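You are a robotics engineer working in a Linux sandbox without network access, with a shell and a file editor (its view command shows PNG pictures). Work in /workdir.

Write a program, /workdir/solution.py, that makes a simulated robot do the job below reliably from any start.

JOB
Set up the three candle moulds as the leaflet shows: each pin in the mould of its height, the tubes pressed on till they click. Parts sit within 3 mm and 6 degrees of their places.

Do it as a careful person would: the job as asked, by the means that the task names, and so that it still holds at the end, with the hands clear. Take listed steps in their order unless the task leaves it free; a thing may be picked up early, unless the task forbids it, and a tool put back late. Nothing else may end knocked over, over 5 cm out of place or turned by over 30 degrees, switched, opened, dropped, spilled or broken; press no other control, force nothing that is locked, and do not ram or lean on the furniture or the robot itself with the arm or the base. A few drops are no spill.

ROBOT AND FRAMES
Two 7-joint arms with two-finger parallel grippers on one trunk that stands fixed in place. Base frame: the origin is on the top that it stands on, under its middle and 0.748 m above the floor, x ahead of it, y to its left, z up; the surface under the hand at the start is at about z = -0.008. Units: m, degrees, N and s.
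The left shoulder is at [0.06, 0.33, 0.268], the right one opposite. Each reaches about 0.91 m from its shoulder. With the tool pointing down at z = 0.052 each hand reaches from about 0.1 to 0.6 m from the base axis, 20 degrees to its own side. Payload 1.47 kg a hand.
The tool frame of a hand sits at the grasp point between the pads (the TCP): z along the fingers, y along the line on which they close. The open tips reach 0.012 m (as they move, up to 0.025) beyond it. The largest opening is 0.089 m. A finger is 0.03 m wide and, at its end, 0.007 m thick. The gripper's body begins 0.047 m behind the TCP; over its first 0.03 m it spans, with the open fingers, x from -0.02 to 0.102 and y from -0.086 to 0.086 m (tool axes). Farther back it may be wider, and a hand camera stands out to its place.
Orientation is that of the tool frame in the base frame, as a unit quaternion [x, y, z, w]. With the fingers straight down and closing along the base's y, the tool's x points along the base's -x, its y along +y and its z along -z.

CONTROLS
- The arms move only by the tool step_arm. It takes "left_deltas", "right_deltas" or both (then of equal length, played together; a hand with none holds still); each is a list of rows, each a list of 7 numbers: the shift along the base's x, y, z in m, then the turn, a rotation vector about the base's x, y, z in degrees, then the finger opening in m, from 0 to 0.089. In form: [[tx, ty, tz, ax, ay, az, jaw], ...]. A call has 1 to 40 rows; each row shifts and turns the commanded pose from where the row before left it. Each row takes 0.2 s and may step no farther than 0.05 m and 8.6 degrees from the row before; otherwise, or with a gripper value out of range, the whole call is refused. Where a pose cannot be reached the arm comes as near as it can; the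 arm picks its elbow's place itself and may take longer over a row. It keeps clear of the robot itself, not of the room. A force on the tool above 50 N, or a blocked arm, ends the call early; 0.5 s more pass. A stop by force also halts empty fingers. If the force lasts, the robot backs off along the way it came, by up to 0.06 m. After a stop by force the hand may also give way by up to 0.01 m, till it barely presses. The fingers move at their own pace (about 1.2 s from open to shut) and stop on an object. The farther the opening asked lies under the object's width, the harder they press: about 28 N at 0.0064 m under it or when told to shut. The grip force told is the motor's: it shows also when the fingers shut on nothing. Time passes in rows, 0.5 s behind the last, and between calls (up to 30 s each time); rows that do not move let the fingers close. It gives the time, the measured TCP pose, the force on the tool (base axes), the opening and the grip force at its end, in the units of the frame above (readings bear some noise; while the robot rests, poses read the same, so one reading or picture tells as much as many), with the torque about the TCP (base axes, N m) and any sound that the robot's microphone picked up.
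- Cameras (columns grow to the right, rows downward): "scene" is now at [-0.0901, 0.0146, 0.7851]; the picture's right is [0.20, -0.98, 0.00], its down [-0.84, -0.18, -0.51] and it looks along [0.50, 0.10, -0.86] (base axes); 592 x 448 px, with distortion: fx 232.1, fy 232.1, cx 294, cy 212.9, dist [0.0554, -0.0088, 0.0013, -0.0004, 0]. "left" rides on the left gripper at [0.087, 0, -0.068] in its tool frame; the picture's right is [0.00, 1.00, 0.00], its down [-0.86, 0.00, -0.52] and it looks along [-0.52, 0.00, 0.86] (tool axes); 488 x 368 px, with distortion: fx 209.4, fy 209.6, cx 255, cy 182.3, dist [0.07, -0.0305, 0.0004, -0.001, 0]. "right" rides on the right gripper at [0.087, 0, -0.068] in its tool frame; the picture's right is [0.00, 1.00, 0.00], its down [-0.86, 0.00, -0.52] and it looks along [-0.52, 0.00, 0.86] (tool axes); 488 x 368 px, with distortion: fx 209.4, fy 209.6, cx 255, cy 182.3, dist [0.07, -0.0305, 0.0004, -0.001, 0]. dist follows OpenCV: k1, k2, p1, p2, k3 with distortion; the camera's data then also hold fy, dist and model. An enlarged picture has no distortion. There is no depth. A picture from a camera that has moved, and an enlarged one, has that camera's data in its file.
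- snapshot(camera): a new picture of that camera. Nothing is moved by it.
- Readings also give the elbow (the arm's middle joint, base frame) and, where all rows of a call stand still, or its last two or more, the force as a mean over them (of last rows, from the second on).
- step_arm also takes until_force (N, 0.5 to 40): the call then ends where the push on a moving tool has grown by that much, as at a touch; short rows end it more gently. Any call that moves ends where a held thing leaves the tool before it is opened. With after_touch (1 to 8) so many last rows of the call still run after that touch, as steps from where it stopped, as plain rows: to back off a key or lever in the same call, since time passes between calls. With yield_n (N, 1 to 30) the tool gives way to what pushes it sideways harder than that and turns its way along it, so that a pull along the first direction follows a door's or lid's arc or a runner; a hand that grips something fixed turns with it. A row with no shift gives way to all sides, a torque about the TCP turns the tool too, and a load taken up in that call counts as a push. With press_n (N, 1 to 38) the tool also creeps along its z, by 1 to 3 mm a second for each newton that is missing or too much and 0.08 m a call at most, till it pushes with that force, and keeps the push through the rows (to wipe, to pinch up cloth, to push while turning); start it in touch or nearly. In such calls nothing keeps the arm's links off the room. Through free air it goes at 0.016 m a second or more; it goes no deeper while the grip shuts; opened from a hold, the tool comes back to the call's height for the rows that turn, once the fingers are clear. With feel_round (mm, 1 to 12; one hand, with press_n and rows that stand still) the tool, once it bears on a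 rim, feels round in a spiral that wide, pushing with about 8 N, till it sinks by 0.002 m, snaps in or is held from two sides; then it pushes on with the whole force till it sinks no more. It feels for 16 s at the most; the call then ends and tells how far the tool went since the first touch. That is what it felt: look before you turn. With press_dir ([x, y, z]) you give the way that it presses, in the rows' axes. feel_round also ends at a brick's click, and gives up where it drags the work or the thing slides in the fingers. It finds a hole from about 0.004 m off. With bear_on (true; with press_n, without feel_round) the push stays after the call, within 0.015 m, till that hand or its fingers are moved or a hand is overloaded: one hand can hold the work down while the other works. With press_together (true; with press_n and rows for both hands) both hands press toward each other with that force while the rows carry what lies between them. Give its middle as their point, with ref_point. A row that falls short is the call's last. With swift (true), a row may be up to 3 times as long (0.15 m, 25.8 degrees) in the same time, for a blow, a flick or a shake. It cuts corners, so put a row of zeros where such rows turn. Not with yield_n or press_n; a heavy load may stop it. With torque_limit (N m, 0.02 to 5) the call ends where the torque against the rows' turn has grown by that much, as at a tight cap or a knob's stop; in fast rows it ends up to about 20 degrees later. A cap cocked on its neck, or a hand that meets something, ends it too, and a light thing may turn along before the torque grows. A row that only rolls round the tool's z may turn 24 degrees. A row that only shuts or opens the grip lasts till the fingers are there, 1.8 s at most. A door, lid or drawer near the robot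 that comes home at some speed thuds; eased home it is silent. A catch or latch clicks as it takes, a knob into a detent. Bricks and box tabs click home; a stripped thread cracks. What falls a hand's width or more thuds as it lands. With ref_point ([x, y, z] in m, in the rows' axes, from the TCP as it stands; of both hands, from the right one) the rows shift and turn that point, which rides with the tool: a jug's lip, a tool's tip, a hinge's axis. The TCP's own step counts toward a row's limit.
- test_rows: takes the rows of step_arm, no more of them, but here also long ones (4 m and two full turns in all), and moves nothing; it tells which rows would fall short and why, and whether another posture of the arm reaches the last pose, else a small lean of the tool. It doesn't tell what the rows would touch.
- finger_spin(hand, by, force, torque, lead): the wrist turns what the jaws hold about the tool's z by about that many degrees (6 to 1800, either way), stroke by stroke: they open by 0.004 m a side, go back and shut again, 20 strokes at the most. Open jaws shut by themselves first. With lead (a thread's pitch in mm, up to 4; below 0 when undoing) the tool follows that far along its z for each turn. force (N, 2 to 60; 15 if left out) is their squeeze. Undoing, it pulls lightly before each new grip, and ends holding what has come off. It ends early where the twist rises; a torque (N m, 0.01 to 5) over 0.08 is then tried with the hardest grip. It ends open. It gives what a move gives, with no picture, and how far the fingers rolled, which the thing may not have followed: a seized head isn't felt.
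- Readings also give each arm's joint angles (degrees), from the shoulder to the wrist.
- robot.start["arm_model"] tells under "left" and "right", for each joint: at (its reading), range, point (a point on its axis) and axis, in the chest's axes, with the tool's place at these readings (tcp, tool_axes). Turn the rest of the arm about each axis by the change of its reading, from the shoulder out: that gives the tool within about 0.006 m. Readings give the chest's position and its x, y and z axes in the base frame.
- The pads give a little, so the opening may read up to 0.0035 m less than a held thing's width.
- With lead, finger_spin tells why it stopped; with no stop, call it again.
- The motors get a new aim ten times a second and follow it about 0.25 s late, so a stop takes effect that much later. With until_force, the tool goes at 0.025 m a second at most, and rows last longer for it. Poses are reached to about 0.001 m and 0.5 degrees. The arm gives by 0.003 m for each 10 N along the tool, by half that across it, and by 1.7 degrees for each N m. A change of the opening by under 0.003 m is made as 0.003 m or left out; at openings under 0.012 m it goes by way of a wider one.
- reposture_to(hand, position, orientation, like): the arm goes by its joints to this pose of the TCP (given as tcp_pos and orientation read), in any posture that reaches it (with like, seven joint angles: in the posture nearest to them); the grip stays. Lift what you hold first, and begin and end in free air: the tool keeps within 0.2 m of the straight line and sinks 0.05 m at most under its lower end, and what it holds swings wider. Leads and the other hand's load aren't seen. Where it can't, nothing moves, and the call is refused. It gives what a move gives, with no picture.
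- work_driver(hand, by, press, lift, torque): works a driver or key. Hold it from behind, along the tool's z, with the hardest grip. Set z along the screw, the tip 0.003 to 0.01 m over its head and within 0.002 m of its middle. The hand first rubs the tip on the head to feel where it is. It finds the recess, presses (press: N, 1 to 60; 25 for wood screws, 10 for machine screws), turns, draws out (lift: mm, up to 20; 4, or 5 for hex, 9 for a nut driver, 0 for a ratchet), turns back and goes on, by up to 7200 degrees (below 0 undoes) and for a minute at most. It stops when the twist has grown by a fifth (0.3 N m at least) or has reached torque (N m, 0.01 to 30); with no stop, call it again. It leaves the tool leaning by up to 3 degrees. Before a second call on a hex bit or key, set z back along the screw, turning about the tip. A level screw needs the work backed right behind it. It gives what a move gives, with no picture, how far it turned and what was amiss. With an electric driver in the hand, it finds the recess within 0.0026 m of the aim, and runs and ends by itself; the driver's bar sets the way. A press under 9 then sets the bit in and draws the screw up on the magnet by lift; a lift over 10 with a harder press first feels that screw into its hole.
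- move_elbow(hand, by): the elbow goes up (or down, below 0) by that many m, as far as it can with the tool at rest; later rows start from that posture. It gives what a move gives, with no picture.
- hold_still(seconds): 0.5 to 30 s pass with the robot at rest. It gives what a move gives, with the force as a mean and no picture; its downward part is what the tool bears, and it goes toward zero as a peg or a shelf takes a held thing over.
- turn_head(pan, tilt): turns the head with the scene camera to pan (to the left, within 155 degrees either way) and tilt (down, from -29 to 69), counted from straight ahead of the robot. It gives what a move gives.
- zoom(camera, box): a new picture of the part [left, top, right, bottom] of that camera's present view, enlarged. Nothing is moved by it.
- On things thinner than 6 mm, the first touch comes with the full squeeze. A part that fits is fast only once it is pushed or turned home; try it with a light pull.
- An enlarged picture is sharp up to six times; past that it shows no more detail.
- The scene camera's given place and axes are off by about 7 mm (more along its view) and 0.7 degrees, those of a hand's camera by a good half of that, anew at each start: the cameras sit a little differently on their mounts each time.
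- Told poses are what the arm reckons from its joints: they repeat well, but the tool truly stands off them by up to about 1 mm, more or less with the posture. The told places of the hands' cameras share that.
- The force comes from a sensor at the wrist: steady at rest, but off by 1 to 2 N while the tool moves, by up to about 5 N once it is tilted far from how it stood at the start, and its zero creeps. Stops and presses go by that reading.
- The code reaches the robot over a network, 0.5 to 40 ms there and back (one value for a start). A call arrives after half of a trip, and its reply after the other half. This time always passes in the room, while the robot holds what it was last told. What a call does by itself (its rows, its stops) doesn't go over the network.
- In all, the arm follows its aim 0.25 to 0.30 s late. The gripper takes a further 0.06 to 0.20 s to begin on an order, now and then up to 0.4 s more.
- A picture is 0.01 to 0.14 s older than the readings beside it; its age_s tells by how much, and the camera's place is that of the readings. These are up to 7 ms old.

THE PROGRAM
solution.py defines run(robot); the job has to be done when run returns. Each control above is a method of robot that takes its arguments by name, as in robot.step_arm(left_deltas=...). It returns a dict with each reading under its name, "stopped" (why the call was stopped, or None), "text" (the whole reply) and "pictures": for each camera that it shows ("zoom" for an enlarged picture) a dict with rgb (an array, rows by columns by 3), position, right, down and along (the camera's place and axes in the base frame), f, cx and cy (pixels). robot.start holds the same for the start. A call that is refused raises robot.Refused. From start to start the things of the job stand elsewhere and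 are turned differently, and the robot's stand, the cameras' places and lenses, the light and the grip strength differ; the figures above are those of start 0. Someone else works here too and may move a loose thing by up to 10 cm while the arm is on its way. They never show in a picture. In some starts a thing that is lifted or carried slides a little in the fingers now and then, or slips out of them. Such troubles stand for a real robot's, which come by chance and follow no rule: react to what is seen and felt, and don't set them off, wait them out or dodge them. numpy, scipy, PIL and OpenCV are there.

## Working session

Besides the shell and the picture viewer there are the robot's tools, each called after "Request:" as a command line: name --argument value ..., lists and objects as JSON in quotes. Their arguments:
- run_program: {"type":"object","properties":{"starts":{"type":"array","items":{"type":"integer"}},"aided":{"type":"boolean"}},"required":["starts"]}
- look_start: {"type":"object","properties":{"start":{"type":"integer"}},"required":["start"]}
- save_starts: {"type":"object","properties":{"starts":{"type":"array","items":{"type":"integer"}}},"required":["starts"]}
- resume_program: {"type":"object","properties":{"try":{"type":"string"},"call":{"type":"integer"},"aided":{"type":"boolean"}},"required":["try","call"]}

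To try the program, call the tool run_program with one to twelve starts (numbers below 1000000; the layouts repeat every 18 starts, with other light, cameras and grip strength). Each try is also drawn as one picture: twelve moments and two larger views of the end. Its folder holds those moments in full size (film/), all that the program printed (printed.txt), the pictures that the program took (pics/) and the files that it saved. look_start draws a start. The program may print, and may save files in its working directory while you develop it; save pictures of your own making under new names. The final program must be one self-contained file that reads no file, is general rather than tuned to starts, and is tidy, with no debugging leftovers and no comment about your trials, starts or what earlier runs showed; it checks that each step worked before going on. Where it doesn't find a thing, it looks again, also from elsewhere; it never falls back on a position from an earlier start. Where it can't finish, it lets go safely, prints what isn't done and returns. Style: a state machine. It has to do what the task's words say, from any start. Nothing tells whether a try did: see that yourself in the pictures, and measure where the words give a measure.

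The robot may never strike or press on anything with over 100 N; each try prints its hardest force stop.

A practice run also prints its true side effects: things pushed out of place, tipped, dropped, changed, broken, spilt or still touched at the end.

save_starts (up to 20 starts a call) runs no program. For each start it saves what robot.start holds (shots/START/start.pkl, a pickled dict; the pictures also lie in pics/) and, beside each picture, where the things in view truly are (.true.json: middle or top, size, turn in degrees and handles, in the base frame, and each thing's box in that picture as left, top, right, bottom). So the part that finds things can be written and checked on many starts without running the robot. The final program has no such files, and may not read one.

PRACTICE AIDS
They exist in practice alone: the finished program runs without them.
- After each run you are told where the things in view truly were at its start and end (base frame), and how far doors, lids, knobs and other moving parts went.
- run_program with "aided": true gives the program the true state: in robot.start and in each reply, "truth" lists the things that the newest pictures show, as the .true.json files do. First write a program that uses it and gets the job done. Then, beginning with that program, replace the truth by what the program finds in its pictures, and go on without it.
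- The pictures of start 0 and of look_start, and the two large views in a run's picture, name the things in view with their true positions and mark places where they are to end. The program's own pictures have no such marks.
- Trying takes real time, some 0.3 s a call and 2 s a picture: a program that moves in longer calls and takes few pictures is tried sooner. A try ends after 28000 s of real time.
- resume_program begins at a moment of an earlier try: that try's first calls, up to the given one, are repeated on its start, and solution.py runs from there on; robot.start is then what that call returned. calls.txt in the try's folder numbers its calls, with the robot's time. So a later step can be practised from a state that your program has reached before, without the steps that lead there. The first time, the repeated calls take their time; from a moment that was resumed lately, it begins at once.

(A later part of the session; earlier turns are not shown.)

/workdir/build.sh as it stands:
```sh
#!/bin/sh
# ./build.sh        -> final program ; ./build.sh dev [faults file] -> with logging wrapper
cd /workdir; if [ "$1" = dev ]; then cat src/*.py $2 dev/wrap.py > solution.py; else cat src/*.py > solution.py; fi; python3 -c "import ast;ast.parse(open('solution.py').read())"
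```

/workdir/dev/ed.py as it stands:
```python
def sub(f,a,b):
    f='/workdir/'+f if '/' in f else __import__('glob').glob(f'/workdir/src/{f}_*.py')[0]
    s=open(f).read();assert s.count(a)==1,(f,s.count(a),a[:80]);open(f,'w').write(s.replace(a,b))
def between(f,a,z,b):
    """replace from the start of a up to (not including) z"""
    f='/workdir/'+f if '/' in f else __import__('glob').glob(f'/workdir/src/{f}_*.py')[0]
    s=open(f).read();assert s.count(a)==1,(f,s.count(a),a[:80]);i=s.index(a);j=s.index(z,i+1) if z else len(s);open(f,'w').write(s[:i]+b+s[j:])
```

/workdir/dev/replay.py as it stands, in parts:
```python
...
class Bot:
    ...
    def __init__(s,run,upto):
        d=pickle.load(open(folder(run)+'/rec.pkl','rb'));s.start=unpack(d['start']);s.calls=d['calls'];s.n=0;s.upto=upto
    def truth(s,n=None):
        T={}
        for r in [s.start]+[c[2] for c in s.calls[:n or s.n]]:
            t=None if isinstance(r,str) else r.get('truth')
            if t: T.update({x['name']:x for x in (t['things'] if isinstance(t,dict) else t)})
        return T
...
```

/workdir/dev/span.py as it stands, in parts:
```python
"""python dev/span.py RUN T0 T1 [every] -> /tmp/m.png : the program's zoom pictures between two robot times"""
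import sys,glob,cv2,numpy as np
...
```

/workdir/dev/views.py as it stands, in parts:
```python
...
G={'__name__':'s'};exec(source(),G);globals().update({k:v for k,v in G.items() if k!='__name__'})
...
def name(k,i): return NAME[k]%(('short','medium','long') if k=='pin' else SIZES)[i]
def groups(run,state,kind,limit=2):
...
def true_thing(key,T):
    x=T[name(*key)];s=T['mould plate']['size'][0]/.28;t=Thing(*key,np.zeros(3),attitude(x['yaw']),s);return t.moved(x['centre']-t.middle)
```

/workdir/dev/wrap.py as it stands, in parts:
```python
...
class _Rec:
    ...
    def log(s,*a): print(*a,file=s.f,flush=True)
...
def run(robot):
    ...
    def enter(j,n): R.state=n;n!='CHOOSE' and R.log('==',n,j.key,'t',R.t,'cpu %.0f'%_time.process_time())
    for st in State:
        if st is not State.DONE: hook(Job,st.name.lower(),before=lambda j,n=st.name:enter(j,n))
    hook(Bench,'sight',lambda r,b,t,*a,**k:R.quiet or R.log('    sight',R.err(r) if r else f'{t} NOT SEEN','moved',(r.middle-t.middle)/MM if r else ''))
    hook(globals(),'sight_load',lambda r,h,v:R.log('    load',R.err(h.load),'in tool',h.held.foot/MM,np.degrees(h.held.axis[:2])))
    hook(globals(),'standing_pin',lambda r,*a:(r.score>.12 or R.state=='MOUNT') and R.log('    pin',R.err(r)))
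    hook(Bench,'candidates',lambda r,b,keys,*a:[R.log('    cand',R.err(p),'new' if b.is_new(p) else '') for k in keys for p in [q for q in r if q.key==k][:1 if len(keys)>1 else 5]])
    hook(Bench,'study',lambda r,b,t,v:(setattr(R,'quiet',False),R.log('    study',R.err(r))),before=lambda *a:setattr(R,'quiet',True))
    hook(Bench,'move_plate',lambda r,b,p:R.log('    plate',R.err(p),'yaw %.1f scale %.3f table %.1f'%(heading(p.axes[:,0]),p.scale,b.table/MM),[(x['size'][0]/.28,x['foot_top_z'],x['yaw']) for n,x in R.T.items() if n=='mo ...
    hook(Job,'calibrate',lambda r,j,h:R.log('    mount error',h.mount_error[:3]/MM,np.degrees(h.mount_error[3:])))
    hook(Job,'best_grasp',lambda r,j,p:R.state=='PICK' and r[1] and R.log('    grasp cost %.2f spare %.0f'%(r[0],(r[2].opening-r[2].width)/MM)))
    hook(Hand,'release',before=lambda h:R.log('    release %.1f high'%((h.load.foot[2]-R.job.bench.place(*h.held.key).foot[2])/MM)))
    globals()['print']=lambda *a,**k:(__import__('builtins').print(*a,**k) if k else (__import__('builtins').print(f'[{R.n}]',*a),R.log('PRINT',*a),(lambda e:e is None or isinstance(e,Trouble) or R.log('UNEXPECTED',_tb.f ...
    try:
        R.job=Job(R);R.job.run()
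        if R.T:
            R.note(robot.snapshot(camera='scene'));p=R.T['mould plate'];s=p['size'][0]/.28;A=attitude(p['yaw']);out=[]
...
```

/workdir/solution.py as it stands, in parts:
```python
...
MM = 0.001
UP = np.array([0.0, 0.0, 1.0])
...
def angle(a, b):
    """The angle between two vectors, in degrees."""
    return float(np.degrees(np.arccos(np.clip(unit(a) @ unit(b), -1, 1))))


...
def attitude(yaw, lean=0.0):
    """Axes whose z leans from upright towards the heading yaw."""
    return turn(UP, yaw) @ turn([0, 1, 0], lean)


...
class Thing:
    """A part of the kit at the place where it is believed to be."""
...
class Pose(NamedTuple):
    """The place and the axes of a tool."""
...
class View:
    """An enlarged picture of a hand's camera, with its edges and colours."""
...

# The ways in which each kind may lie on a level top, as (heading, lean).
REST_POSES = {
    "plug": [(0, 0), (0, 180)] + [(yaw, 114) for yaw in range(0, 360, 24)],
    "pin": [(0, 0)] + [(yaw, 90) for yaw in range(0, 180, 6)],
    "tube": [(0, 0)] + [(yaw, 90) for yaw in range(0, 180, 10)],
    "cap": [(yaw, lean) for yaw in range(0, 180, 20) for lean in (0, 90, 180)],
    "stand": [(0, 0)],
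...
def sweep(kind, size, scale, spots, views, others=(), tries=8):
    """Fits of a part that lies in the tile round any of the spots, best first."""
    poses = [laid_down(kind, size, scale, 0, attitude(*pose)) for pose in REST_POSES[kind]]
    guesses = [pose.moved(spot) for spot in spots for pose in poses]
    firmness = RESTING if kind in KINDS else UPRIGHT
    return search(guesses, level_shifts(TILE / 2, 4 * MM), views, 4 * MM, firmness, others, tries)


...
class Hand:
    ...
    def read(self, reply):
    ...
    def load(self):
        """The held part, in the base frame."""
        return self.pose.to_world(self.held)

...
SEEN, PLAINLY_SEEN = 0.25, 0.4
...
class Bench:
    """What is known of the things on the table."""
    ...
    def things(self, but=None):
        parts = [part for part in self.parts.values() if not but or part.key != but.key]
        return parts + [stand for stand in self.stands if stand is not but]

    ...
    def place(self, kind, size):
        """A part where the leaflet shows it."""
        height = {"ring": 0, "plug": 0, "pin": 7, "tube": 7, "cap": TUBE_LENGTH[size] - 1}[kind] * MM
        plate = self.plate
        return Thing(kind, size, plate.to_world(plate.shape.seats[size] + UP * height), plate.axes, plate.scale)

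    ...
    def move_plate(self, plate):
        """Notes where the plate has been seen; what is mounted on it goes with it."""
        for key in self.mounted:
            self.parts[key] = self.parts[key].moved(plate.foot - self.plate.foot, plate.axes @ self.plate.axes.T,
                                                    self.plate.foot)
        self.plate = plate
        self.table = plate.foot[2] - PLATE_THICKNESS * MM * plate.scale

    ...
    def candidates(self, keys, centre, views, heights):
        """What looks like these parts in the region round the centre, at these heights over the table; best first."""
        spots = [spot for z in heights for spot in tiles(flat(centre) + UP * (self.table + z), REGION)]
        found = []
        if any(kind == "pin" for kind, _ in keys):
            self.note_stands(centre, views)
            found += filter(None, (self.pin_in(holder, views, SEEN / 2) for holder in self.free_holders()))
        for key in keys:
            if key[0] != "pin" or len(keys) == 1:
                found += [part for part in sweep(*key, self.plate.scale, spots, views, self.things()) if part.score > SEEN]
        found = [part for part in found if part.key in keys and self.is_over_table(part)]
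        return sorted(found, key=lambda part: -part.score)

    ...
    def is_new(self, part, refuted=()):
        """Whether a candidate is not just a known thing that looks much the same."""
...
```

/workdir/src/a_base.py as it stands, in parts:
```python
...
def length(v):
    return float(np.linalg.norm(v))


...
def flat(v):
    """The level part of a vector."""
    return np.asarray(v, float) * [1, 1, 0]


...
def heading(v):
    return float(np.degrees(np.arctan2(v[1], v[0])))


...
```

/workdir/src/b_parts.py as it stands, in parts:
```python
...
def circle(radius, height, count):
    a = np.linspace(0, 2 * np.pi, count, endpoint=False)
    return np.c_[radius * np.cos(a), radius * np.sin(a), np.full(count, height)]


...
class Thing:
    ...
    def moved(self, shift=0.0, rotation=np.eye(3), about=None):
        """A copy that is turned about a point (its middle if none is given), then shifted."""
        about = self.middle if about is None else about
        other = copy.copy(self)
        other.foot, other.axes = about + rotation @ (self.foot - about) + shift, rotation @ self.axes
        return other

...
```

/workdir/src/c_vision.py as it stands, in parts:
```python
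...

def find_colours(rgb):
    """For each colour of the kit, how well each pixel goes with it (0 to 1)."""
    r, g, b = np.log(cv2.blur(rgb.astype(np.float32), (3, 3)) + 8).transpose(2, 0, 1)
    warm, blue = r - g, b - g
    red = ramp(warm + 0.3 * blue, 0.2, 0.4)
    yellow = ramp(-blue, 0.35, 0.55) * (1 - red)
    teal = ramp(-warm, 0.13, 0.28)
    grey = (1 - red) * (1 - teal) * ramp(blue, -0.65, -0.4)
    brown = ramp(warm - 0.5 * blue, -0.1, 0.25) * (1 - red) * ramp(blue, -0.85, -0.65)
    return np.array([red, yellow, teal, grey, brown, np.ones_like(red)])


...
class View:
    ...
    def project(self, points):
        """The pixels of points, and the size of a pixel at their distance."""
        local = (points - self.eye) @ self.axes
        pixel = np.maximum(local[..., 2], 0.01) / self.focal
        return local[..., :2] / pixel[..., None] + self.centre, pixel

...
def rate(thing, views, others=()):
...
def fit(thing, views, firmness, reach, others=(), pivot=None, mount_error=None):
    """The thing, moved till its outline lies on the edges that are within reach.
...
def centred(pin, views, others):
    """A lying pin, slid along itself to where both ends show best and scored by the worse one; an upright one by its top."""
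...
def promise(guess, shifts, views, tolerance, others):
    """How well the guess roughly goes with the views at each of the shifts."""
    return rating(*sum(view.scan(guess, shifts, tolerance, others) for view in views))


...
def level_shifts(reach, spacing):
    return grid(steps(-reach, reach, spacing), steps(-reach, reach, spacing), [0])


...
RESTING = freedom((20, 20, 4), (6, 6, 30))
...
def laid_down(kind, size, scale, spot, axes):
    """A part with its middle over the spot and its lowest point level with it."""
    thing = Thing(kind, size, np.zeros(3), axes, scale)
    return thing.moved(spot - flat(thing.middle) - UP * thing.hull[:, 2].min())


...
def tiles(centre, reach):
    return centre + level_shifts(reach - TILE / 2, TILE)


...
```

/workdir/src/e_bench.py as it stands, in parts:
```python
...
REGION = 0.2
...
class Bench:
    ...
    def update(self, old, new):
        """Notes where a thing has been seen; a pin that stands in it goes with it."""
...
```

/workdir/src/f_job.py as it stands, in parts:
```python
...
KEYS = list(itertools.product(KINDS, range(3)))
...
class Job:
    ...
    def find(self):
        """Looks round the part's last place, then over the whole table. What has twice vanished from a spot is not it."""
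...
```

```bash
cd /workdir; ./build.sh; dev/L 054_start213 386 570 150 | grep "study\|cand.*err \[-\?[0-9]\.[0-9]* -\?[0-9]\.\|PRINT\|==" | cut -c1-130 | head -40; grep "mount error\|plate " runs/053_start211/log.txt | head -8 | cut -c1-220; cat dev/views.py; awk '$NF=="zoom"{printf "%s:%s ",$1,$2}' runs/051_start211/calls.txt | cut -c1-2200
```

```text
 cand medium pin [312.9 276.7 2.9] tilt 91.2 sc 0.35 err [-1.1 -0.3 -1.1] ttilt 90 new
 study medium pin [313. 274.8 3.5] tilt 91.5 sc 0.43 err [-1. -2.2 -0.5] ttilt 90
 study None
 study medium pin [473.1 265.4 8.6] tilt 74.5 sc 0.30
 cand medium pin [310.6 277. 0.1] tilt 92.5 sc 0.37 err [-3.4 -0. -3.9] ttilt 90 new
 cand medium pin [309.8 272.8 6.8] tilt 90.5 sc 0.31 err [-4.2 -4.2 2.8] ttilt 90 new
 study None
 cand medium pin [310.9 275.9 2. ] tilt 90.4 sc 0.46 err [-3.1 -1.1 -2. ] ttilt 90 new
 cand medium pin [310.3 276.7 2.9] tilt 92.0 sc 0.37 err [-3.7 -0.3 -1.1] ttilt 90 new
 study medium pin [203.7 -221.9 5.2] tilt 87.7 sc 0.29
 study medium pin [197.3 -271.1 10.8] tilt 83.1 sc 0.35
 study None
 study medium pin [315.5 269.1 16.4] tilt 105.8 sc 0.41 err [1.5 -7.9 12.4] ttilt 90
 study medium pin [420.2 -258.8 3.5] tilt 94.0 sc 0.25
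 cand medium pin [312.7 276.5 1.5] tilt 91.6 sc 0.41 err [-1.3 -0.5 -2.5] ttilt 90 new
 cand medium pin [312.5 278. 1.5] tilt 90.2 sc 0.41 err [-1.5 1. -2.5] ttilt 90 new
 study None
 study None
PRINT Setback in FIND: the medium pin is not to be seen.
== LET_GO ('pin' 1) t 1240.3 cpu 435
== FIND ('pin' 1) t 1266.3 cpu 435
 cand medium pin [314.6 277.2 2.4] tilt 90.8 sc 0.47 err [0.6 0.2 -1.6] ttilt 90 new
 study medium pin [312.9 274.5 4.3] tilt 90.7 sc 0.45 err [-1.1 -2.5 0.3] ttilt 90
== PICK ('pin' 1) t 1305.7 cpu 467
 study medium pin [313.1 276.7 4.7] tilt 88.4 sc 0.54 err [-0.9 -0.3 0.7] ttilt 90
    plate small plate [277.6 102.6   0. ] tilt 0.0 sc 0.82 err [-7.4 -0.4 -2. ] ttilt 0 yaw -153.9 scale 1.033 table -10.3 [(1.0285714285714285, [-0.006, 0.01], -153.0)]
    plate small plate [284.2 102.9   4.5] tilt 0.0 sc 0.81 err [-0.8 -0.1  2.5] ttilt 0 yaw -153.3 scale 1.023 table -5.7 [(1.0285714285714285, [-0.006, 0.01], -153.0)]
    mount error [ 3.7 -0.6 -0.6] [ 0.   0.2 -0.3]
    plate small plate [289.3 101.2   4.5] tilt 0.0 sc 0.79 err [ 4.3 -1.8  2.5] ttilt 0 yaw -153.1 scale 1.023 table -5.7 [(1.0285714285714285, [-0.006, 0.01], -153.0)]
    plate small plate [284.4 102.6   4.5] tilt 0.0 sc 0.81 err [-0.6 -0.4  2.5] ttilt 0 yaw -153.1 scale 1.026 table -5.7 [(1.0285714285714285, [-0.006, 0.01], -153.0)]
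    mount error [1.3 2.7 1.3] [-0.2  0.1  0. ]
"""groups(run, state, kind) -> list of (key, [View], truth, call numbers), without a replay"""
import sys,re;sys.path.insert(0,'dev')
from replay import *
G={'__name__':'s'};exec(source(),G);globals().update({k:v for k,v in G.items() if k!='__name__'})
NAME={'plug':'%s mould plug','tube':'%s mould tube','cap':'%s centring cap','pin':'%s wick pin'}
def name(k,i): return NAME[k]%(('short','medium','long') if k=='pin' else SIZES)[i]
def groups(run,state,kind,limit=2):
    b=Bot(run,0);me=[];cur=None;out=[]
    for l in open(folder(run)+'/log.txt'):
        if 'mount error' in l:
            v=[float(x) for x in re.findall(r'-?\d+\.?\d*',l)];me.append(np.r_[np.array(v[:3])/1000,np.radians(v[3:])])
        if l.startswith('=='):
            m=re.match(r"== (\w+) \('(\w+)', (\d)",l);cur=None
            if state=='SURVEY' and l.startswith('== SURVEY'): cur=(None,[]);out[:]=[cur]
            if m and m[1]==state and m[2]==kind: cur=((kind,int(m[3])),[]);out.append(cur)
        m=re.match(r'\s+#(\d+) zoom (\w)',l)
        if m and cur: cur[1].append((int(m[1]),m[2]))
    for key,calls in out:
        views=[]
        for n,h in calls[:limit] if limit>0 else calls[limit:]:
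            side={'l':'left','r':'right'}[h];r=unpack(b.calls[n-1][2]);q=next(c[2] for c in b.calls[n-1::-1] if not isinstance(c[2],str) and side+'_tcp_pos' in c[2])
            views.append(View(r['pictures']['zoom'],me[-2:][h=='r'],Pose(np.array(q[side+'_tcp_pos']),Rotation.from_quat(q[side+'_orientation']).as_matrix()),q[side+'_grip_width']))
        if views: yield key,views,b.truth(calls[0 if limit>0 else -1][0]),[n for n,_ in calls]
def true_thing(key,T):
    x=T[name(*key)];s=T['mould plate']['size'][0]/.28;t=Thing(*key,np.zeros(3),attitude(x['yaw']),s);return t.moved(x['centre']-t.middle)
7:13.4 10:20.3 12:23.9 14:27.4 20:46.7 22:49.7 24:52.7 32:67.3 35:71.2 37:74.7 39:78.2 45:89.0 47:92.0 49:95.1 52:99.2 54:101.5 56:103.8 63:132.0 65:134.3 67:136.6 69:150.3 71:152.6 73:154.9 75:165.2 77:168.1 80:173.6 82:176.4 90:191.8 92:193.7 102:211.9 104:214.8 107:222.0 109:226.1 117:240.2 119:242.9 131:264.7 133:267.6 136:272.6 138:275.3 149:300.6 151:302.5 163:323.8 165:326.7 168:331.8 170:334.4 178:347.9 180:350.6 186:360.3 188:363.2 191:369.1 193:371.7 200:384.3 202:386.2 208:395.6 210:398.4 213:402.8 215:405.4 225:420.6 227:422.9 229:425.1 231:455.7 233:458.5 235:465.4 237:467.8 239:470.9 244:511.1 246:514.0 255:542.2 257:545.0 263:561.6 265:564.0 267:566.4 272:603.1 274:605.5 276:607.8 278:638.5 280:641.4 282:647.2 284:650.1 286:656.8 288:659.6 293:675.6 300:685.8 307:720.2 309:723.0 311:732.6 314:739.1 317:767.0 319:769.9 324:783.0 326:785.5 328:788.0 330:819.6 332:822.5 336:838.2 338:840.6 340:843.1 345:880.8 347:883.0 349:885.1 355:926.6 357:929.5 367:954.9 369:957.9 371:960.2 377:1002.1 379:1005.0 382:1012.4 384:1015.5 403:1060.5 411:1078.1 413:1080.3 415:1082.5 421:1122.2 423:1125.0 429:1142.3 431:1145.2 437:1162.7 439:1165.5 446:1183.4 448:1186.3 453:1198.7 462:1213.3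 465:1215.4 473:1229.5 475:1231.4 481:1241.1 483:1244.0 486:1248.9 488:1252.0 496:1266.6 498:1271.3 513:1293.0 515:1295.9 518:1301.2 520:1304.2 524:1313.0 531:1327.2 534:1329.2 544:1346.8 546:1352.0 561:1374.8 563:1377.7 569:1391.9 571:1394.6 576:1403.6 583:1414.8 586:1416.8 596:1434.7 598:1438.8 613:1461.5 615:1464.3 621:1483.4 623:1487.5 631:1505.4 633:1508.3 635:1510.5 637:1512.3 639:1515.8 650:1535.0 652:1537.8 655:1547.0 657:1550.9 663:1565.9 665:1568.8 667:1571.4 669:1573.3 671:1576.6 676:1583.9 678:1586.8 681:1595.3 683:1599.4 689:1613.5 691:1616.3 693:1618.2 695:1620.0 697:1623.1 707:1639.7 709:1642.5 711:1647.8 713:1651.5 715:1656.0 717:1658.9 719:1663.7 721:1667.3 
```

```bash
cd /workdir && cat > dev/t_lean.py <<'EOF'
import glob,json,time,sys
exec(open('solution.py').read());np.set_printoptions(precision=1,suppress=True)
d='runs/051_start211'
z=sorted(glob.glob(d+'/pics/*_zoom.png'),key=lambda f:int(f.split('/')[-1].split('_')[0]))
c=[int(l.split()[0]) for l in open(d+'/calls.txt') if l.split()[-1]=='zoom'];F=dict(zip(c,z))
ME=np.r_[3.7e-3,-.6e-3,-.6e-3,np.radians([0,.2,-.3])]
EA=np.array([[0,1,0],[-.857,0,-.515],[-.515,0,.857]]).T
def V(n,jaw=.089):
    p=json.load(open(F[n][:-3]+'json'));p['rgb']=cv2.imread(F[n])[...,::-1]
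    A=np.c_[p['right'],p['down'],p['along']]@EA.T
    return View(p,ME,Pose(p['position']-A@[.087,0,-.068],A),jaw)
b=Bench([]);b.move_plate(Thing('plate',0,[.2842,.1029,.0045],attitude(-153.3),1.025));b.sides=np.array([-.5,.65])
for i in range(3): b.parts['plug',i]=b.place('plug',i);b.mounted.add(('plug',i))
for i in range(2): b.parts['pin',i]=b.place('pin',i);b.mounted.add(('pin',i))
base=REST_POSES['pin']
for g in eval(sys.argv[1]):
    vs=[V(n) for n in g];v=vs[1];ray=v.axes@np.r_[(np.array([243.5,183.5])-v.centre)/v.focal,1];ctr=v.eye-ray*v.eye[2]/ray[2]
    for extra in ([],[(y,81) for y in range(0,360,6)]):
        REST_POSES['pin']=base+extra;t=time.time()
        C=[p for p in b.candidates([('pin',2)],ctr,vs,[2*MM,12*MM]) if b.is_new(p)]
        print(g,ctr/MM,len(extra),'%.0fs'%(time.time()-t),[(str(p.middle/MM),round(angle(p.axis,UP)),round(p.score,2)) for p in C[:3]])
EOF
python dev/t_lean.py "[(225,227,229),(235,237,239),(263,265,267),(272,274,276),(411,413,415)]"
```

```text
(225, 227, 229) [301.8 386.2   0. ] 0 21s [('[245.6 461.8  -0.2]', 94, np.float64(0.38)), ('[481.6 377.5  -0.6]', 88, np.float64(0.25))]
(225, 227, 229) [301.8 386.2   0. ] 60 50s [('[245.6 461.8  -0.2]', 94, np.float64(0.38)), ('[481.6 377.5  -0.6]', 88, np.float64(0.25))]
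(235, 237, 239) [314.8  97.9   0. ] 0 21s [('[ 262.1 -116.3    4.8]', 86, np.float64(0.46)), ('[ 260.1 -117.1    1. ]', 89, np.float64(0.46)), ('[ 265.  -115.6    5.3]', 87, np.float64(0.38))]
(235, 237, 239) [314.8  97.9   0. ] 60 48s [('[ 262.1 -116.3    4.8]', 86, np.float64(0.46)), ('[ 260.1 -117.1    1. ]', 89, np.float64(0.46)), ('[ 262.  -118.6    2.8]', 95, 0.33)]
(263, 265, 267) [319.3 385.3   0. ] 0 22s [('[246.7 457.7   0.5]', 95, np.float64(0.31)), ('[411.4 532.6  -1.7]', 93, np.float64(0.26))]
(263, 265, 267) [319.3 385.3   0. ] 60 50s [('[246.8 454.9   3.6]', 81, np.float64(0.35)), ('[246.7 457.7   0.5]', 95, np.float64(0.31)), ('[411.4 532.6  -1.7]', 93, np.float64(0.26))]
(272, 274, 276) [ 320.4 -224.3    0. ] 0 21s [('[520.6  -0.4   3.4]', 83, np.float64(0.29))]
(272, 274, 276) [ 320.4 -224.3    0. ] 60 49s [('[520.6  -0.4   3.4]', 83, np.float64(0.29)), ('[ 410.3 -256.    18.3]', 77, np.float64(0.27)), ('[ 410.3 -261.5    4.2]', 82, np.float64(0.25))]
(411, 413, 415) [239.1 405.1  -0. ] 0 22s [('[248.5 459.7  -2.5]', 90, np.float64(0.3)), ('[260.  322.5  -1. ]', 86, np.float64(0.28))]
(411, 413, 415) [239.1 405.1  -0. ] 60 52s [('[235.3 401.4   5.3]', 82, 0.36), ('[248.5 459.7  -2.5]', 90, np.float64(0.3)), ('[260.  322.5  -1. ]', 86, np.float64(0.28))]
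```

```bash
cd /workdir && cat > /tmp/v.py <<'EOF'
import sys;sys.argv=['', '[]']
exec(open('dev/t_lean.py').read())
T=[]
for n in (225,227,229,411,413,415):
    v=V(n);im=v.rgb[...,::-1].copy();c=v.project(np.array([.243,.43,0]))[0].astype(int)
    im=cv2.copyMakeBorder(im,80,80,80,80,0);im=cv2.resize(im[c[1]+20:c[1]+140,c[0]+10:c[0]+150],None,fx=3.4,fy=3.4,interpolation=cv2.INTER_CUBIC)
    for p,col in (([.2456,.4618,0],(255,0,255)),([.2353,.4014,.005],(0,255,0))):
        q=((v.project(np.array(p))[0]-c+[70,60]+.5)*3.4).astype(int);cv2.circle(im,tuple(map(int,q)),9,col,1)
    cv2.putText(im,str(n),(3,16),0,.6,(255,0,255),2);T.append(im)
cv2.imwrite('/tmp/m.png',np.vstack([np.hstack(T[:3]),np.hstack(T[3:])]))
EOF
python /tmp/v.py
```

```text
(no output)
```

View /tmp/m.png

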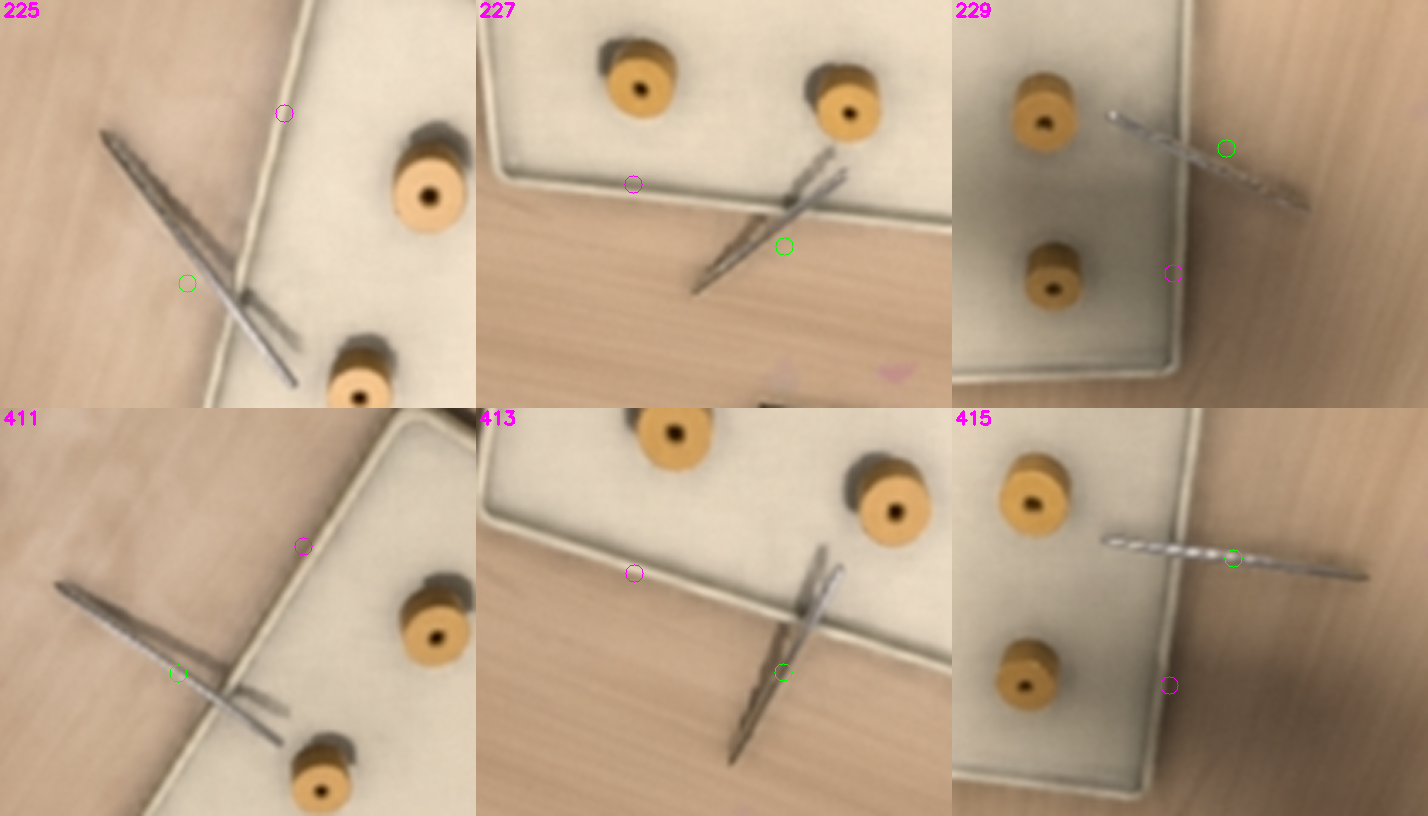

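```bash
cd /workdir && cat > /tmp/v.py <<'EOF'
import sys;sys.argv=['', '[]']
exec(open('dev/t_lean.py').read())
REST_POSES['pin']=base+[(y,81) for y in range(0,360,6)]
for g,c in (((225,227,229),(.24,.395)),((263,265,267),(.24,.395)),((411,413,415),(.235,.40))):
    vs=[V(n) for n in g];print(g,'px',vs[0].project(np.array([*c,0]))[1]/MM)
    for z in (2,12):
        poses=[laid_down('pin',2,1.025,np.array([*c,b.table+z*MM]),attitude(*p)) for p in REST_POSES['pin']]
        sh=level_shifts(.016,.004);L=[]
        for q in poses:
            s=promise(q,sh,vs,4.4*MM,());s0=s.copy()
            for way in (-1,1): s-=.4*promise(q.moved(way*q.height*q.axis),sh,vs,4.4*MM,())
            L.append((s.max(),s0[s.argmax()],q.moved(sh[s.argmax()])))
        for s,s0,q in sorted(L,key=lambda x:-x[0])[:3]:
            f=fit(q,vs,RESTING,4*MM);cc=centred(f,vs,())
            print(' z',z,'prom %.2f/%.2f'%(s,s0),q.middle/MM,round(heading(q.axis)),round(angle(q.axis,UP)),'-> fit',f.middle/MM,round(heading(f.axis)),round(angle(f.axis,UP)),'%.2f'%f.score,'centred %.2f'%cc.score,cc.middle/MM,[round(rate(f,[v]),2) for v in vs])
    spots=[s for z in (2,12) for s in tiles(np.array([.3,.386,b.table+z*MM]),REGION)];sh=level_shifts(.04,.004);S=[]
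    for sp in spots:
        for p in base:
            q=laid_down('pin',2,1.025,sp,attitude(*p));s=promise(q,sh,vs,4.4*MM,())
            for way in (-1,1): s-=.4*promise(q.moved(way*q.height*q.axis),sh,vs,4.4*MM,())
            S.append(s.max())
    print(' all promises',np.round(np.sort(S)[::-1][[0,5,10,20,32,60]],2).tolist())
EOF
python /tmp/v.py
```

```text
(225, 227, 229) px 1.1492235097089611
 z 2 prom 0.56/0.60 [240. 411.   6.] -30 81 -> fit [236.8 410.8   4.9] -29 81 0.31 centred 0.29 [238.5 409.8   5.2] [0.37, 0.28, 0.2]
 z 2 prom 0.54/0.57 [240. 407.   6.] -24 81 -> fit [236.2 408.3   5.8] -25 80 0.29 centred 0.25 [238.  407.5   6.1] [0.35, 0.25, 0.21]
 z 2 prom 0.52/0.55 [236.  411.   -1.7] 156 90 -> fit [239.  409.9   0.9] 159 92 0.22 centred 0.01 [233.4 412.    0.7] [0.28, 0.15, 0.18]
 z 12 prom 0.50/0.53 [240.  407.    8.3] 150 90 -> fit [236.  409.4   8.5] 153 95 0.27 centred 0.18 [237.7 408.5   8.6] [0.34, 0.22, 0.18]
 z 12 prom 0.48/0.52 [256.  403.    8.3] 156 90 -> fit [248.8 405.    5.3] 153 93 0.25 centred 0.11 [238.1 410.3   4.6] [0.31, 0.19, 0.19]
 z 12 prom 0.47/0.49 [240. 411.  16.] -30 81 -> fit [239.5 410.   10.6] -27 79 0.26 centred 0.14 [237.8 410.8  10.2] [0.28, 0.29, 0.15]
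 all promises [0.68, 0.63, 0.62, 0.6, 0.58, 0.55]
(263, 265, 267) px 1.1358840158542307
 z 2 prom 0.56/0.60 [236. 411.   6.] -30 81 -> fit [238.4 409.2   4.7] -29 80 0.33 centred 0.33 [240.1 408.2   5. ] [0.35, 0.3, 0.26]
 z 2 prom 0.54/0.57 [240. 407.   6.] -24 81 -> fit [236.9 408.5   7.1] -27 84 0.30 centred 0.21 [238.7 407.6   7.3] [0.33, 0.26, 0.24]
 z 2 prom 0.51/0.54 [248.  407.   -1.7] 156 90 -> fit [246.7 408.5  -1.9] 154 94 0.29 centred 0.21 [237.8 412.9  -2.6] [0.28, 0.27, 0.26]
 z 12 prom 0.51/0.54 [240.  407.    8.3] 150 90 -> fit [236.8 408.4   7.5] 153 95 0.30 centred 0.19 [238.6 407.6   7.7] [0.34, 0.25, 0.24]
 z 12 prom 0.48/0.50 [252.  403.    8.3] 156 90 -> fit [246.1 405.2   5.6] 155 92 0.23 centred 0.16 [258.8 399.3   6. ] [0.26, 0.14, 0.24]
 z 12 prom 0.47/0.48 [236.  411.    8.3] 144 90 -> fit [235.3 411.4   6.7] 147 93 0.28 centred 0.26 [240.3 408.1   7. ] [0.31, 0.29, 0.17]
 all promises [0.68, 0.63, 0.61, 0.59, 0.58, 0.54]
(411, 413, 415) px 1.2235328947644797
 z 2 prom 0.62/0.69 [235. 404.   6.] 0 81 -> fit [233.6 402.5   2.6] 0 79 0.39 centred 0.39 [233.6 402.5   2.6] [0.4, 0.34, 0.35]
 z 2 prom 0.60/0.63 [231.  404.   -1.7] 0 90 -> fit [232.8 404.8  -1.9] 3 87 0.36 centred 0.20 [236.8 405.   -1.6] [0.34, 0.31, 0.34]
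 z 2 prom 0.56/0.59 [235. 404.   6.] -6 81 -> fit [233.4 402.5   2.7] -1 81 0.39 centred 0.34 [233.4 402.5   2.7] [0.41, 0.32, 0.34]
 z 12 prom 0.55/0.58 [231.  404.    8.3] 174 90 -> fit [232.7 402.9   4.9] 177 94 0.33 centred 0.26 [234.7 402.8   5. ] [0.4, 0.28, 0.23]
 z 12 prom 0.50/0.59 [231.  404.    8.3] 0 90 -> fit [232.8 403.1   5.6] -2 85 0.34 centred 0.28 [234.8 403.    5.8] [0.4, 0.3, 0.24]
 z 12 prom 0.47/0.54 [251.  384.    8.3] 84 90 -> fit [252.2 380.4   4.8] 85 92 0.17 centred 0.07 [252.7 386.4   4.6] [0.16, 0.17, 0.14]
 all promises [0.69, 0.66, 0.61, 0.59, 0.56, 0.54]
```

```bash
cd /workdir && nproc && cat > dev/t_find.py <<'EOF'
"""rank of the true lying pin among the candidates, for variants of the sweep"""
exec(open('dev/views.py').read())
import glob,pickle,os,time
from multiprocessing import Pool
cv2.setNumThreads(1)
def centre_of(v):
    ray=v.axes@np.r_[(np.array([243.5,183.5])-v.centre)/v.focal,1];return v.eye-ray*v.eye[2]/ray[2]
def collect(d):
    out=[];run=d.split('/')[-1]
    if not os.path.exists(d+'/rec.pkl') or not os.path.exists(d+'/log.txt') or "== FIND ('pin'" not in open(d+'/log.txt').read(): return out
    try:
        b=Bot(run,0)
        for key,views,T,calls in groups(run,'FIND','pin',24):
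            i=0;n=0
            while i+2<len(views) and n<2:
                vs=views[i:i+3]
                if all(v.eye[2]>.3 for v in vs) and max(length(centre_of(v)-centre_of(vs[1])) for v in vs)<.03:
                    T=b.truth(calls[i+2]);x=T.get(name(*key));c=centre_of(vs[1]);i+=3
                    if x and 50<x['tilt']<130 and np.abs(x['centre']-c)[:2].max()<.19 and 'mould plate' in T:
                        out.append((run,calls[i-1],key,vs,T,c));n+=1
                else: i+=1
    except Exception as e: print(run,repr(e)[:80])
    return out
if not os.path.exists('/tmp/find.pkl'):
    D=[g for d in sorted(glob.glob('/workdir/runs/0[345]*')) for g in collect(d)]
    pickle.dump([(a,b,c,[v.__dict__ for v in vs],T,x) for a,b,c,vs,T,x in D],open('/tmp/find.pkl','wb'))
def mkview(d): v=View.__new__(View);v.__dict__.update(d);v.colours=G['find_colours'](v.rgb);return v
D=pickle.load(open('/tmp/find.pkl','rb'))
def bench_of(T,key):
    p=T['mould plate'];s=p['size'][0]/.28;b=Bench([]);b.sides=np.array([-.5,.65])
    b.move_plate(Thing('plate',0,[*p['centre'][:2],p['foot_top_z'][0]+.01*s],attitude(p['yaw']),s))
    for k in KEYS:
        x=T.get(name(*k))
        if x and k!=key and x['tilt']<8: b.parts[k]=true_thing(k,T)
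    return b
def one(g):
    run,n,key,vs,T,c=g;vs=[mkview(v) for v in vs];b=bench_of(T,key);ref=[];x=np.array(T[name(*key)]['centre'])
    for p in b.candidates([key],c,vs,HEIGHTS):
        if b.is_new(p,ref):
            ref.append(p)
            if length(flat(p.middle-x))<.014: return len(ref),round(float(p.score),2)
    return 0,0
HEIGHTS=[2*MM,12*MM]
def test(tag):
    t=time.time()
    with Pool(os.cpu_count()) as P: R=P.map(one,D,1)
    print(tag,'%.0fs'%(time.time()-t),'first',sum(r==1 for r,_ in R),'top3',sum(1<=r<=3 for r,_ in R),'of',len(R),''.join(str(min(r,9)) if r else '.' for r,_ in R),flush=True);return R
EOF
cat > /tmp/v.py <<'EOF'
exec(open('dev/t_find.py').read())
print(len(D),[(g[0][:3]+'/'+g[0][9:],g[1]) for g in D][:80]);test('now')
EOF
OMP_NUM_THREADS=1 OPENBLAS_NUM_THREADS=1 timeout 570 python /tmp/v.py
```

```text
2
100 [('037/104', 160), ('037/104', 170), ('037/104', 263), ('037/104', 396), ('037/106', 224), ('037/119', 243), ('037/119', 271), ('037/99', 240), ('037/99', 266), ('037/99', 290), ('038/114', 176), ('038/114', 186), ('039/120', 300), ('039/120', 325), ('039/120', 436), ('039/120', 442), ('039/121', 192), ('039/121', 198), ('039/121', 262), ('039/122', 206), ('039/122', 250), ('039/123', 181), ('039/123', 274), ('039/123', 344), ('039/123', 370), ('039/124', 206), ('039/124', 275), ('039/124', 305), ('039/124', 339), ('039/124', 364), ('039/124', 573), ('039/125', 254), ('040/121', 197), ('040/121', 215), ('040/121', 398), ('040/121', 474), ('040/122', 579), ('040/122', 595), ('040/122', 626), ('040/122', 669), ('040/122', 918), ('040/126', 260), ('040/126', 279), ('040/126', 479), ('040/126', 502), ('040/127', 180), ('040/128', 177), ('040/128', 191), ('040/128', 355), ('040/128', 394), ('044/101', 186), ('045/133', 333), ('045/136',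 210), ('045/139', 234), ('045/140', 180), ('045/140', 261), ('045/140', 331), ('045/140', 337), ('046/133', 210), ('046/133', 307), ('046/141', 170), ('046/141', 205), ('046/141', 271), ('046/141', 394), ('046/141', 400), ('046/141', 559), ('046/142', 272), ('046/142', 307), ('046/142', 329), ('046/142', 453), ('046/143', 207), ('046/143', 236), ('046/143', 263), ('046/143', 496), ('046/143', 525), ('046/143', 552), ('046/143', 558), ('046/144', 229), ('046/144', 273), ('046/145', 172)]bash: 15659 Killed                     OMP_NUM_THREADS=1 OPENBLAS_NUM_THREADS=1 timeout 570 python /tmp/v.py
```

```bash
cd /workdir && python - <<'EOF'
import pickle
D=pickle.load(open('/tmp/find.pkl','rb'))
for g in D:
    for v in g[3]:
        v.pop('colours');v.pop('tree')
pickle.dump(D,open('/tmp/find.pkl','wb'))
EOF
sed -i "s/v.colours=G\['find_colours'\](v.rgb);return v/v.colours=G['find_colours'](v.rgb);v.tree=cKDTree(edge_keys(v.edges,v.normals));return v/" dev/t_find.py
cat > /tmp/v.py <<'EOF'
exec(open('dev/t_find.py').read())
BASE=list(REST_POSES['pin']);_p,_s=G['promise'],G['sweep'];M={}
def memo(g,sh,vs,tol,o):
    if len(sh)<100 or g.kind!='pin': return _p(g,sh,vs,tol,o)
    k=g.foot.tobytes()+g.axes.tobytes()
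    if k not in M: M[k]=_p(g,sh,vs,tol,o).astype(np.float32)
    return M[k].copy()
G['promise']=memo
def multi(i):
    M.clear();out=[];g=D[i]
    for lean,tries in ((0,8),(0,32),(1,8),(1,32)):
        REST_POSES['pin']=BASE+[(y,81) for y in range(0,360,6)]*lean
        G['sweep']=lambda kind,*a,**k:_s(kind,*a,**(dict(k,tries=tries) if kind=='pin' else k))
        out.append(one(g))
    print(i,g[0],g[1],'tilt',g[4][name(*g[2])]['tilt'],out,flush=True);return out
with Pool(2) as P: R=P.map(multi,range(len(D)),1)
pickle.dump(R,open('/tmp/findR.pkl','wb'))
EOF
OMP_NUM_THREADS=1 OPENBLAS_NUM_THREADS=1 python /tmp/v.py > /tmp/find.txt 2>&1
```

```text
Still running in the background as job /tmp/bash_jobs.1000/86587fb68039 (pid 15682).
```

```bash
cat /tmp/find.txt
```

```text
1 037_start104 170 tilt 90 [(1, 0.57), (1, 0.57), (1, 0.53), (1, 0.57)]
0 037_start104 160 tilt 90 [(1, 0.56), (1, 0.56), (1, 0.56), (1, 0.56)]
2 037_start104 263 tilt 67 [(2, 0.36), (2, 0.36), (2, 0.39), (2, 0.39)]
3 037_start104 396 tilt 90 [(1, 0.56), (1, 0.56), (1, 0.56), (1, 0.56)]
4 037_start106 224 tilt 90 [(1, 0.5), (1, 0.5), (1, 0.5), (1, 0.5)]
5 037_start119 243 tilt 90 [(1, 0.68), (1, 0.68), (1, 0.68), (1, 0.68)]
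6 037_start119 271 tilt 90 [(1, 0.7), (1, 0.7), (1, 0.7), (1, 0.7)]
7 037_start99 240 tilt 90 [(1, 0.69), (1, 0.69), (1, 0.69), (1, 0.69)]
8 037_start99 266 tilt 90 [(1, 0.52), (1, 0.52), (1, 0.52), (1, 0.52)]
9 037_start99 290 tilt 90 [(1, 0.46), (1, 0.46), (1, 0.46), (1, 0.46)]
```

```bash
sleep 575
```

```text
(no output)
```

```bash
sleep 575
```

```text
(no output)
```

```bash
sleep 575
```

```text
(no output)
```

```bash
sleep 575
```

```text
(no output)
```

```bash
sleep 575
```

```text
(no output)
```

```bash
sleep 575; wc -l /tmp/find.txt
```

```text
89 /tmp/find.txt
```

```bash
cd /workdir && python - <<'EOF'
import pickle,numpy as np
R=np.array(pickle.load(open('/tmp/findR.pkl','rb')))[:,:,0]
print('variants: now, tries32, lean, lean+tries32');print('first',(R==1).sum(0),'top3',((R>=1)&(R<=3)).sum(0))
for l in sorted(open('/tmp/find.txt'),key=lambda l:int(l.split()[0])):
    r=R[int(l.split()[0])]
    if not ((r>=1)&(r<=3)).all(): print(l.strip())
EOF
```

```text
variants: now, tries32, lean, lean+tries32
first [72 69 80 71] top3 [89 92 94 96]
11 038_start114 186 tilt 90 [(0, 0), (0, 0), (0, 0), (0, 0)]
12 039_start120 300 tilt 90 [(0, 0), (0, 0), (0, 0), (0, 0)]
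13 039_start120 325 tilt 90 [(2, 0.43), (2, 0.43), (0, 0), (2, 0.43)]
16 039_start121 192 tilt 112 [(0, 0), (0, 0), (1, 0.42), (1, 0.42)]
17 039_start121 198 tilt 112 [(0, 0), (0, 0), (1, 0.57), (1, 0.57)]
29 039_start124 364 tilt 78 [(0, 0), (1, 0.39), (3, 0.34), (3, 0.4)]
42 040_start126 279 tilt 98 [(0, 0), (1, 0.32), (2, 0.31), (2, 0.31)]
43 040_start126 479 tilt 100 [(0, 0), (4, 0.27), (0, 0), (4, 0.27)]
46 040_start128 177 tilt 113 [(0, 0), (0, 0), (2, 0.29), (3, 0.29)]
47 040_start128 191 tilt 113 [(0, 0), (1, 0.34), (2, 0.33), (1, 0.38)]
63 046_start141 394 tilt 90 [(0, 0), (0, 0), (0, 0), (0, 0)]
95 054_start213 327 tilt 96 [(0, 0), (0, 0), (0, 0), (2, 0.27)]
```

```bash
cd /workdir && python - <<'EOF'
exec(open('dev/ed.py').read())
sub('c', "# The ways in which each kind may lie on a level top, as (heading, lean).", "# The ways in which each kind may lie on a level top, as (heading, lean). A pin may also lean on a rim.")
sub('c', '''    "pin": [(0, 0)] + [(yaw, 90) for yaw in range(0, 180, 6)],''', '''    "pin": [(0, 0)] + [(yaw, 90) for yaw in range(0, 180, 6)] + [(yaw, 81) for yaw in range(0, 360, 6)],''')
sub('e', '''                found += [part for part in sweep(*key, self.plate.scale, spots, views, self.things()) if part.score > SEEN]
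''', '''                fits = sweep(*key, self.plate.scale, spots, views, self.things(), tries=32 if key[0] == "pin" else 8)
                found += [part for part in fits if part.score > SEEN]
''')
EOF
./build.sh && python dev/lint.py && cp solution.py dev/final_v2.py && grep -n "open(\|pickle\|truth\|print(" solution.py; cat dev/ends.py
```

```text
attrs never read set()
unknown attrs set()
long lines [] total 1974
1343:                print(f"Setback in {state.name}: {trouble}.")
1349:        print(f"Not done: {', '.join(undone)}." if undone else "All three moulds are set up.")
"""python dev/ends.py RUNPREFIX -> /tmp/m.png : the last close view of each of the three moulds"""
import sys,glob,cv2,numpy as np
T=[]
for d in sorted(glob.glob(f'/workdir/runs/{sys.argv[1]}_*')):
    z=sorted(glob.glob(d+'/pics/*_zoom.png'),key=lambda f:int(f.split('/')[-1].split('_')[0]))
    for f in z[-5::2]:
        im=cv2.imread(f);h,w=im.shape[:2];im=cv2.resize(im[h//2-130:h//2+130,w//2-130:w//2+130],(250,250),interpolation=cv2.INTER_AREA)
        cv2.putText(im,d.split('start')[1],(3,16),0,0.55,(255,0,255),2);T.append(im)
while len(T)%6: T.append(T[0]*0)
cv2.imwrite('/tmp/m.png',np.vstack([np.hstack(T[i:i+6]) for i in range(0,len(T),6)]))
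```

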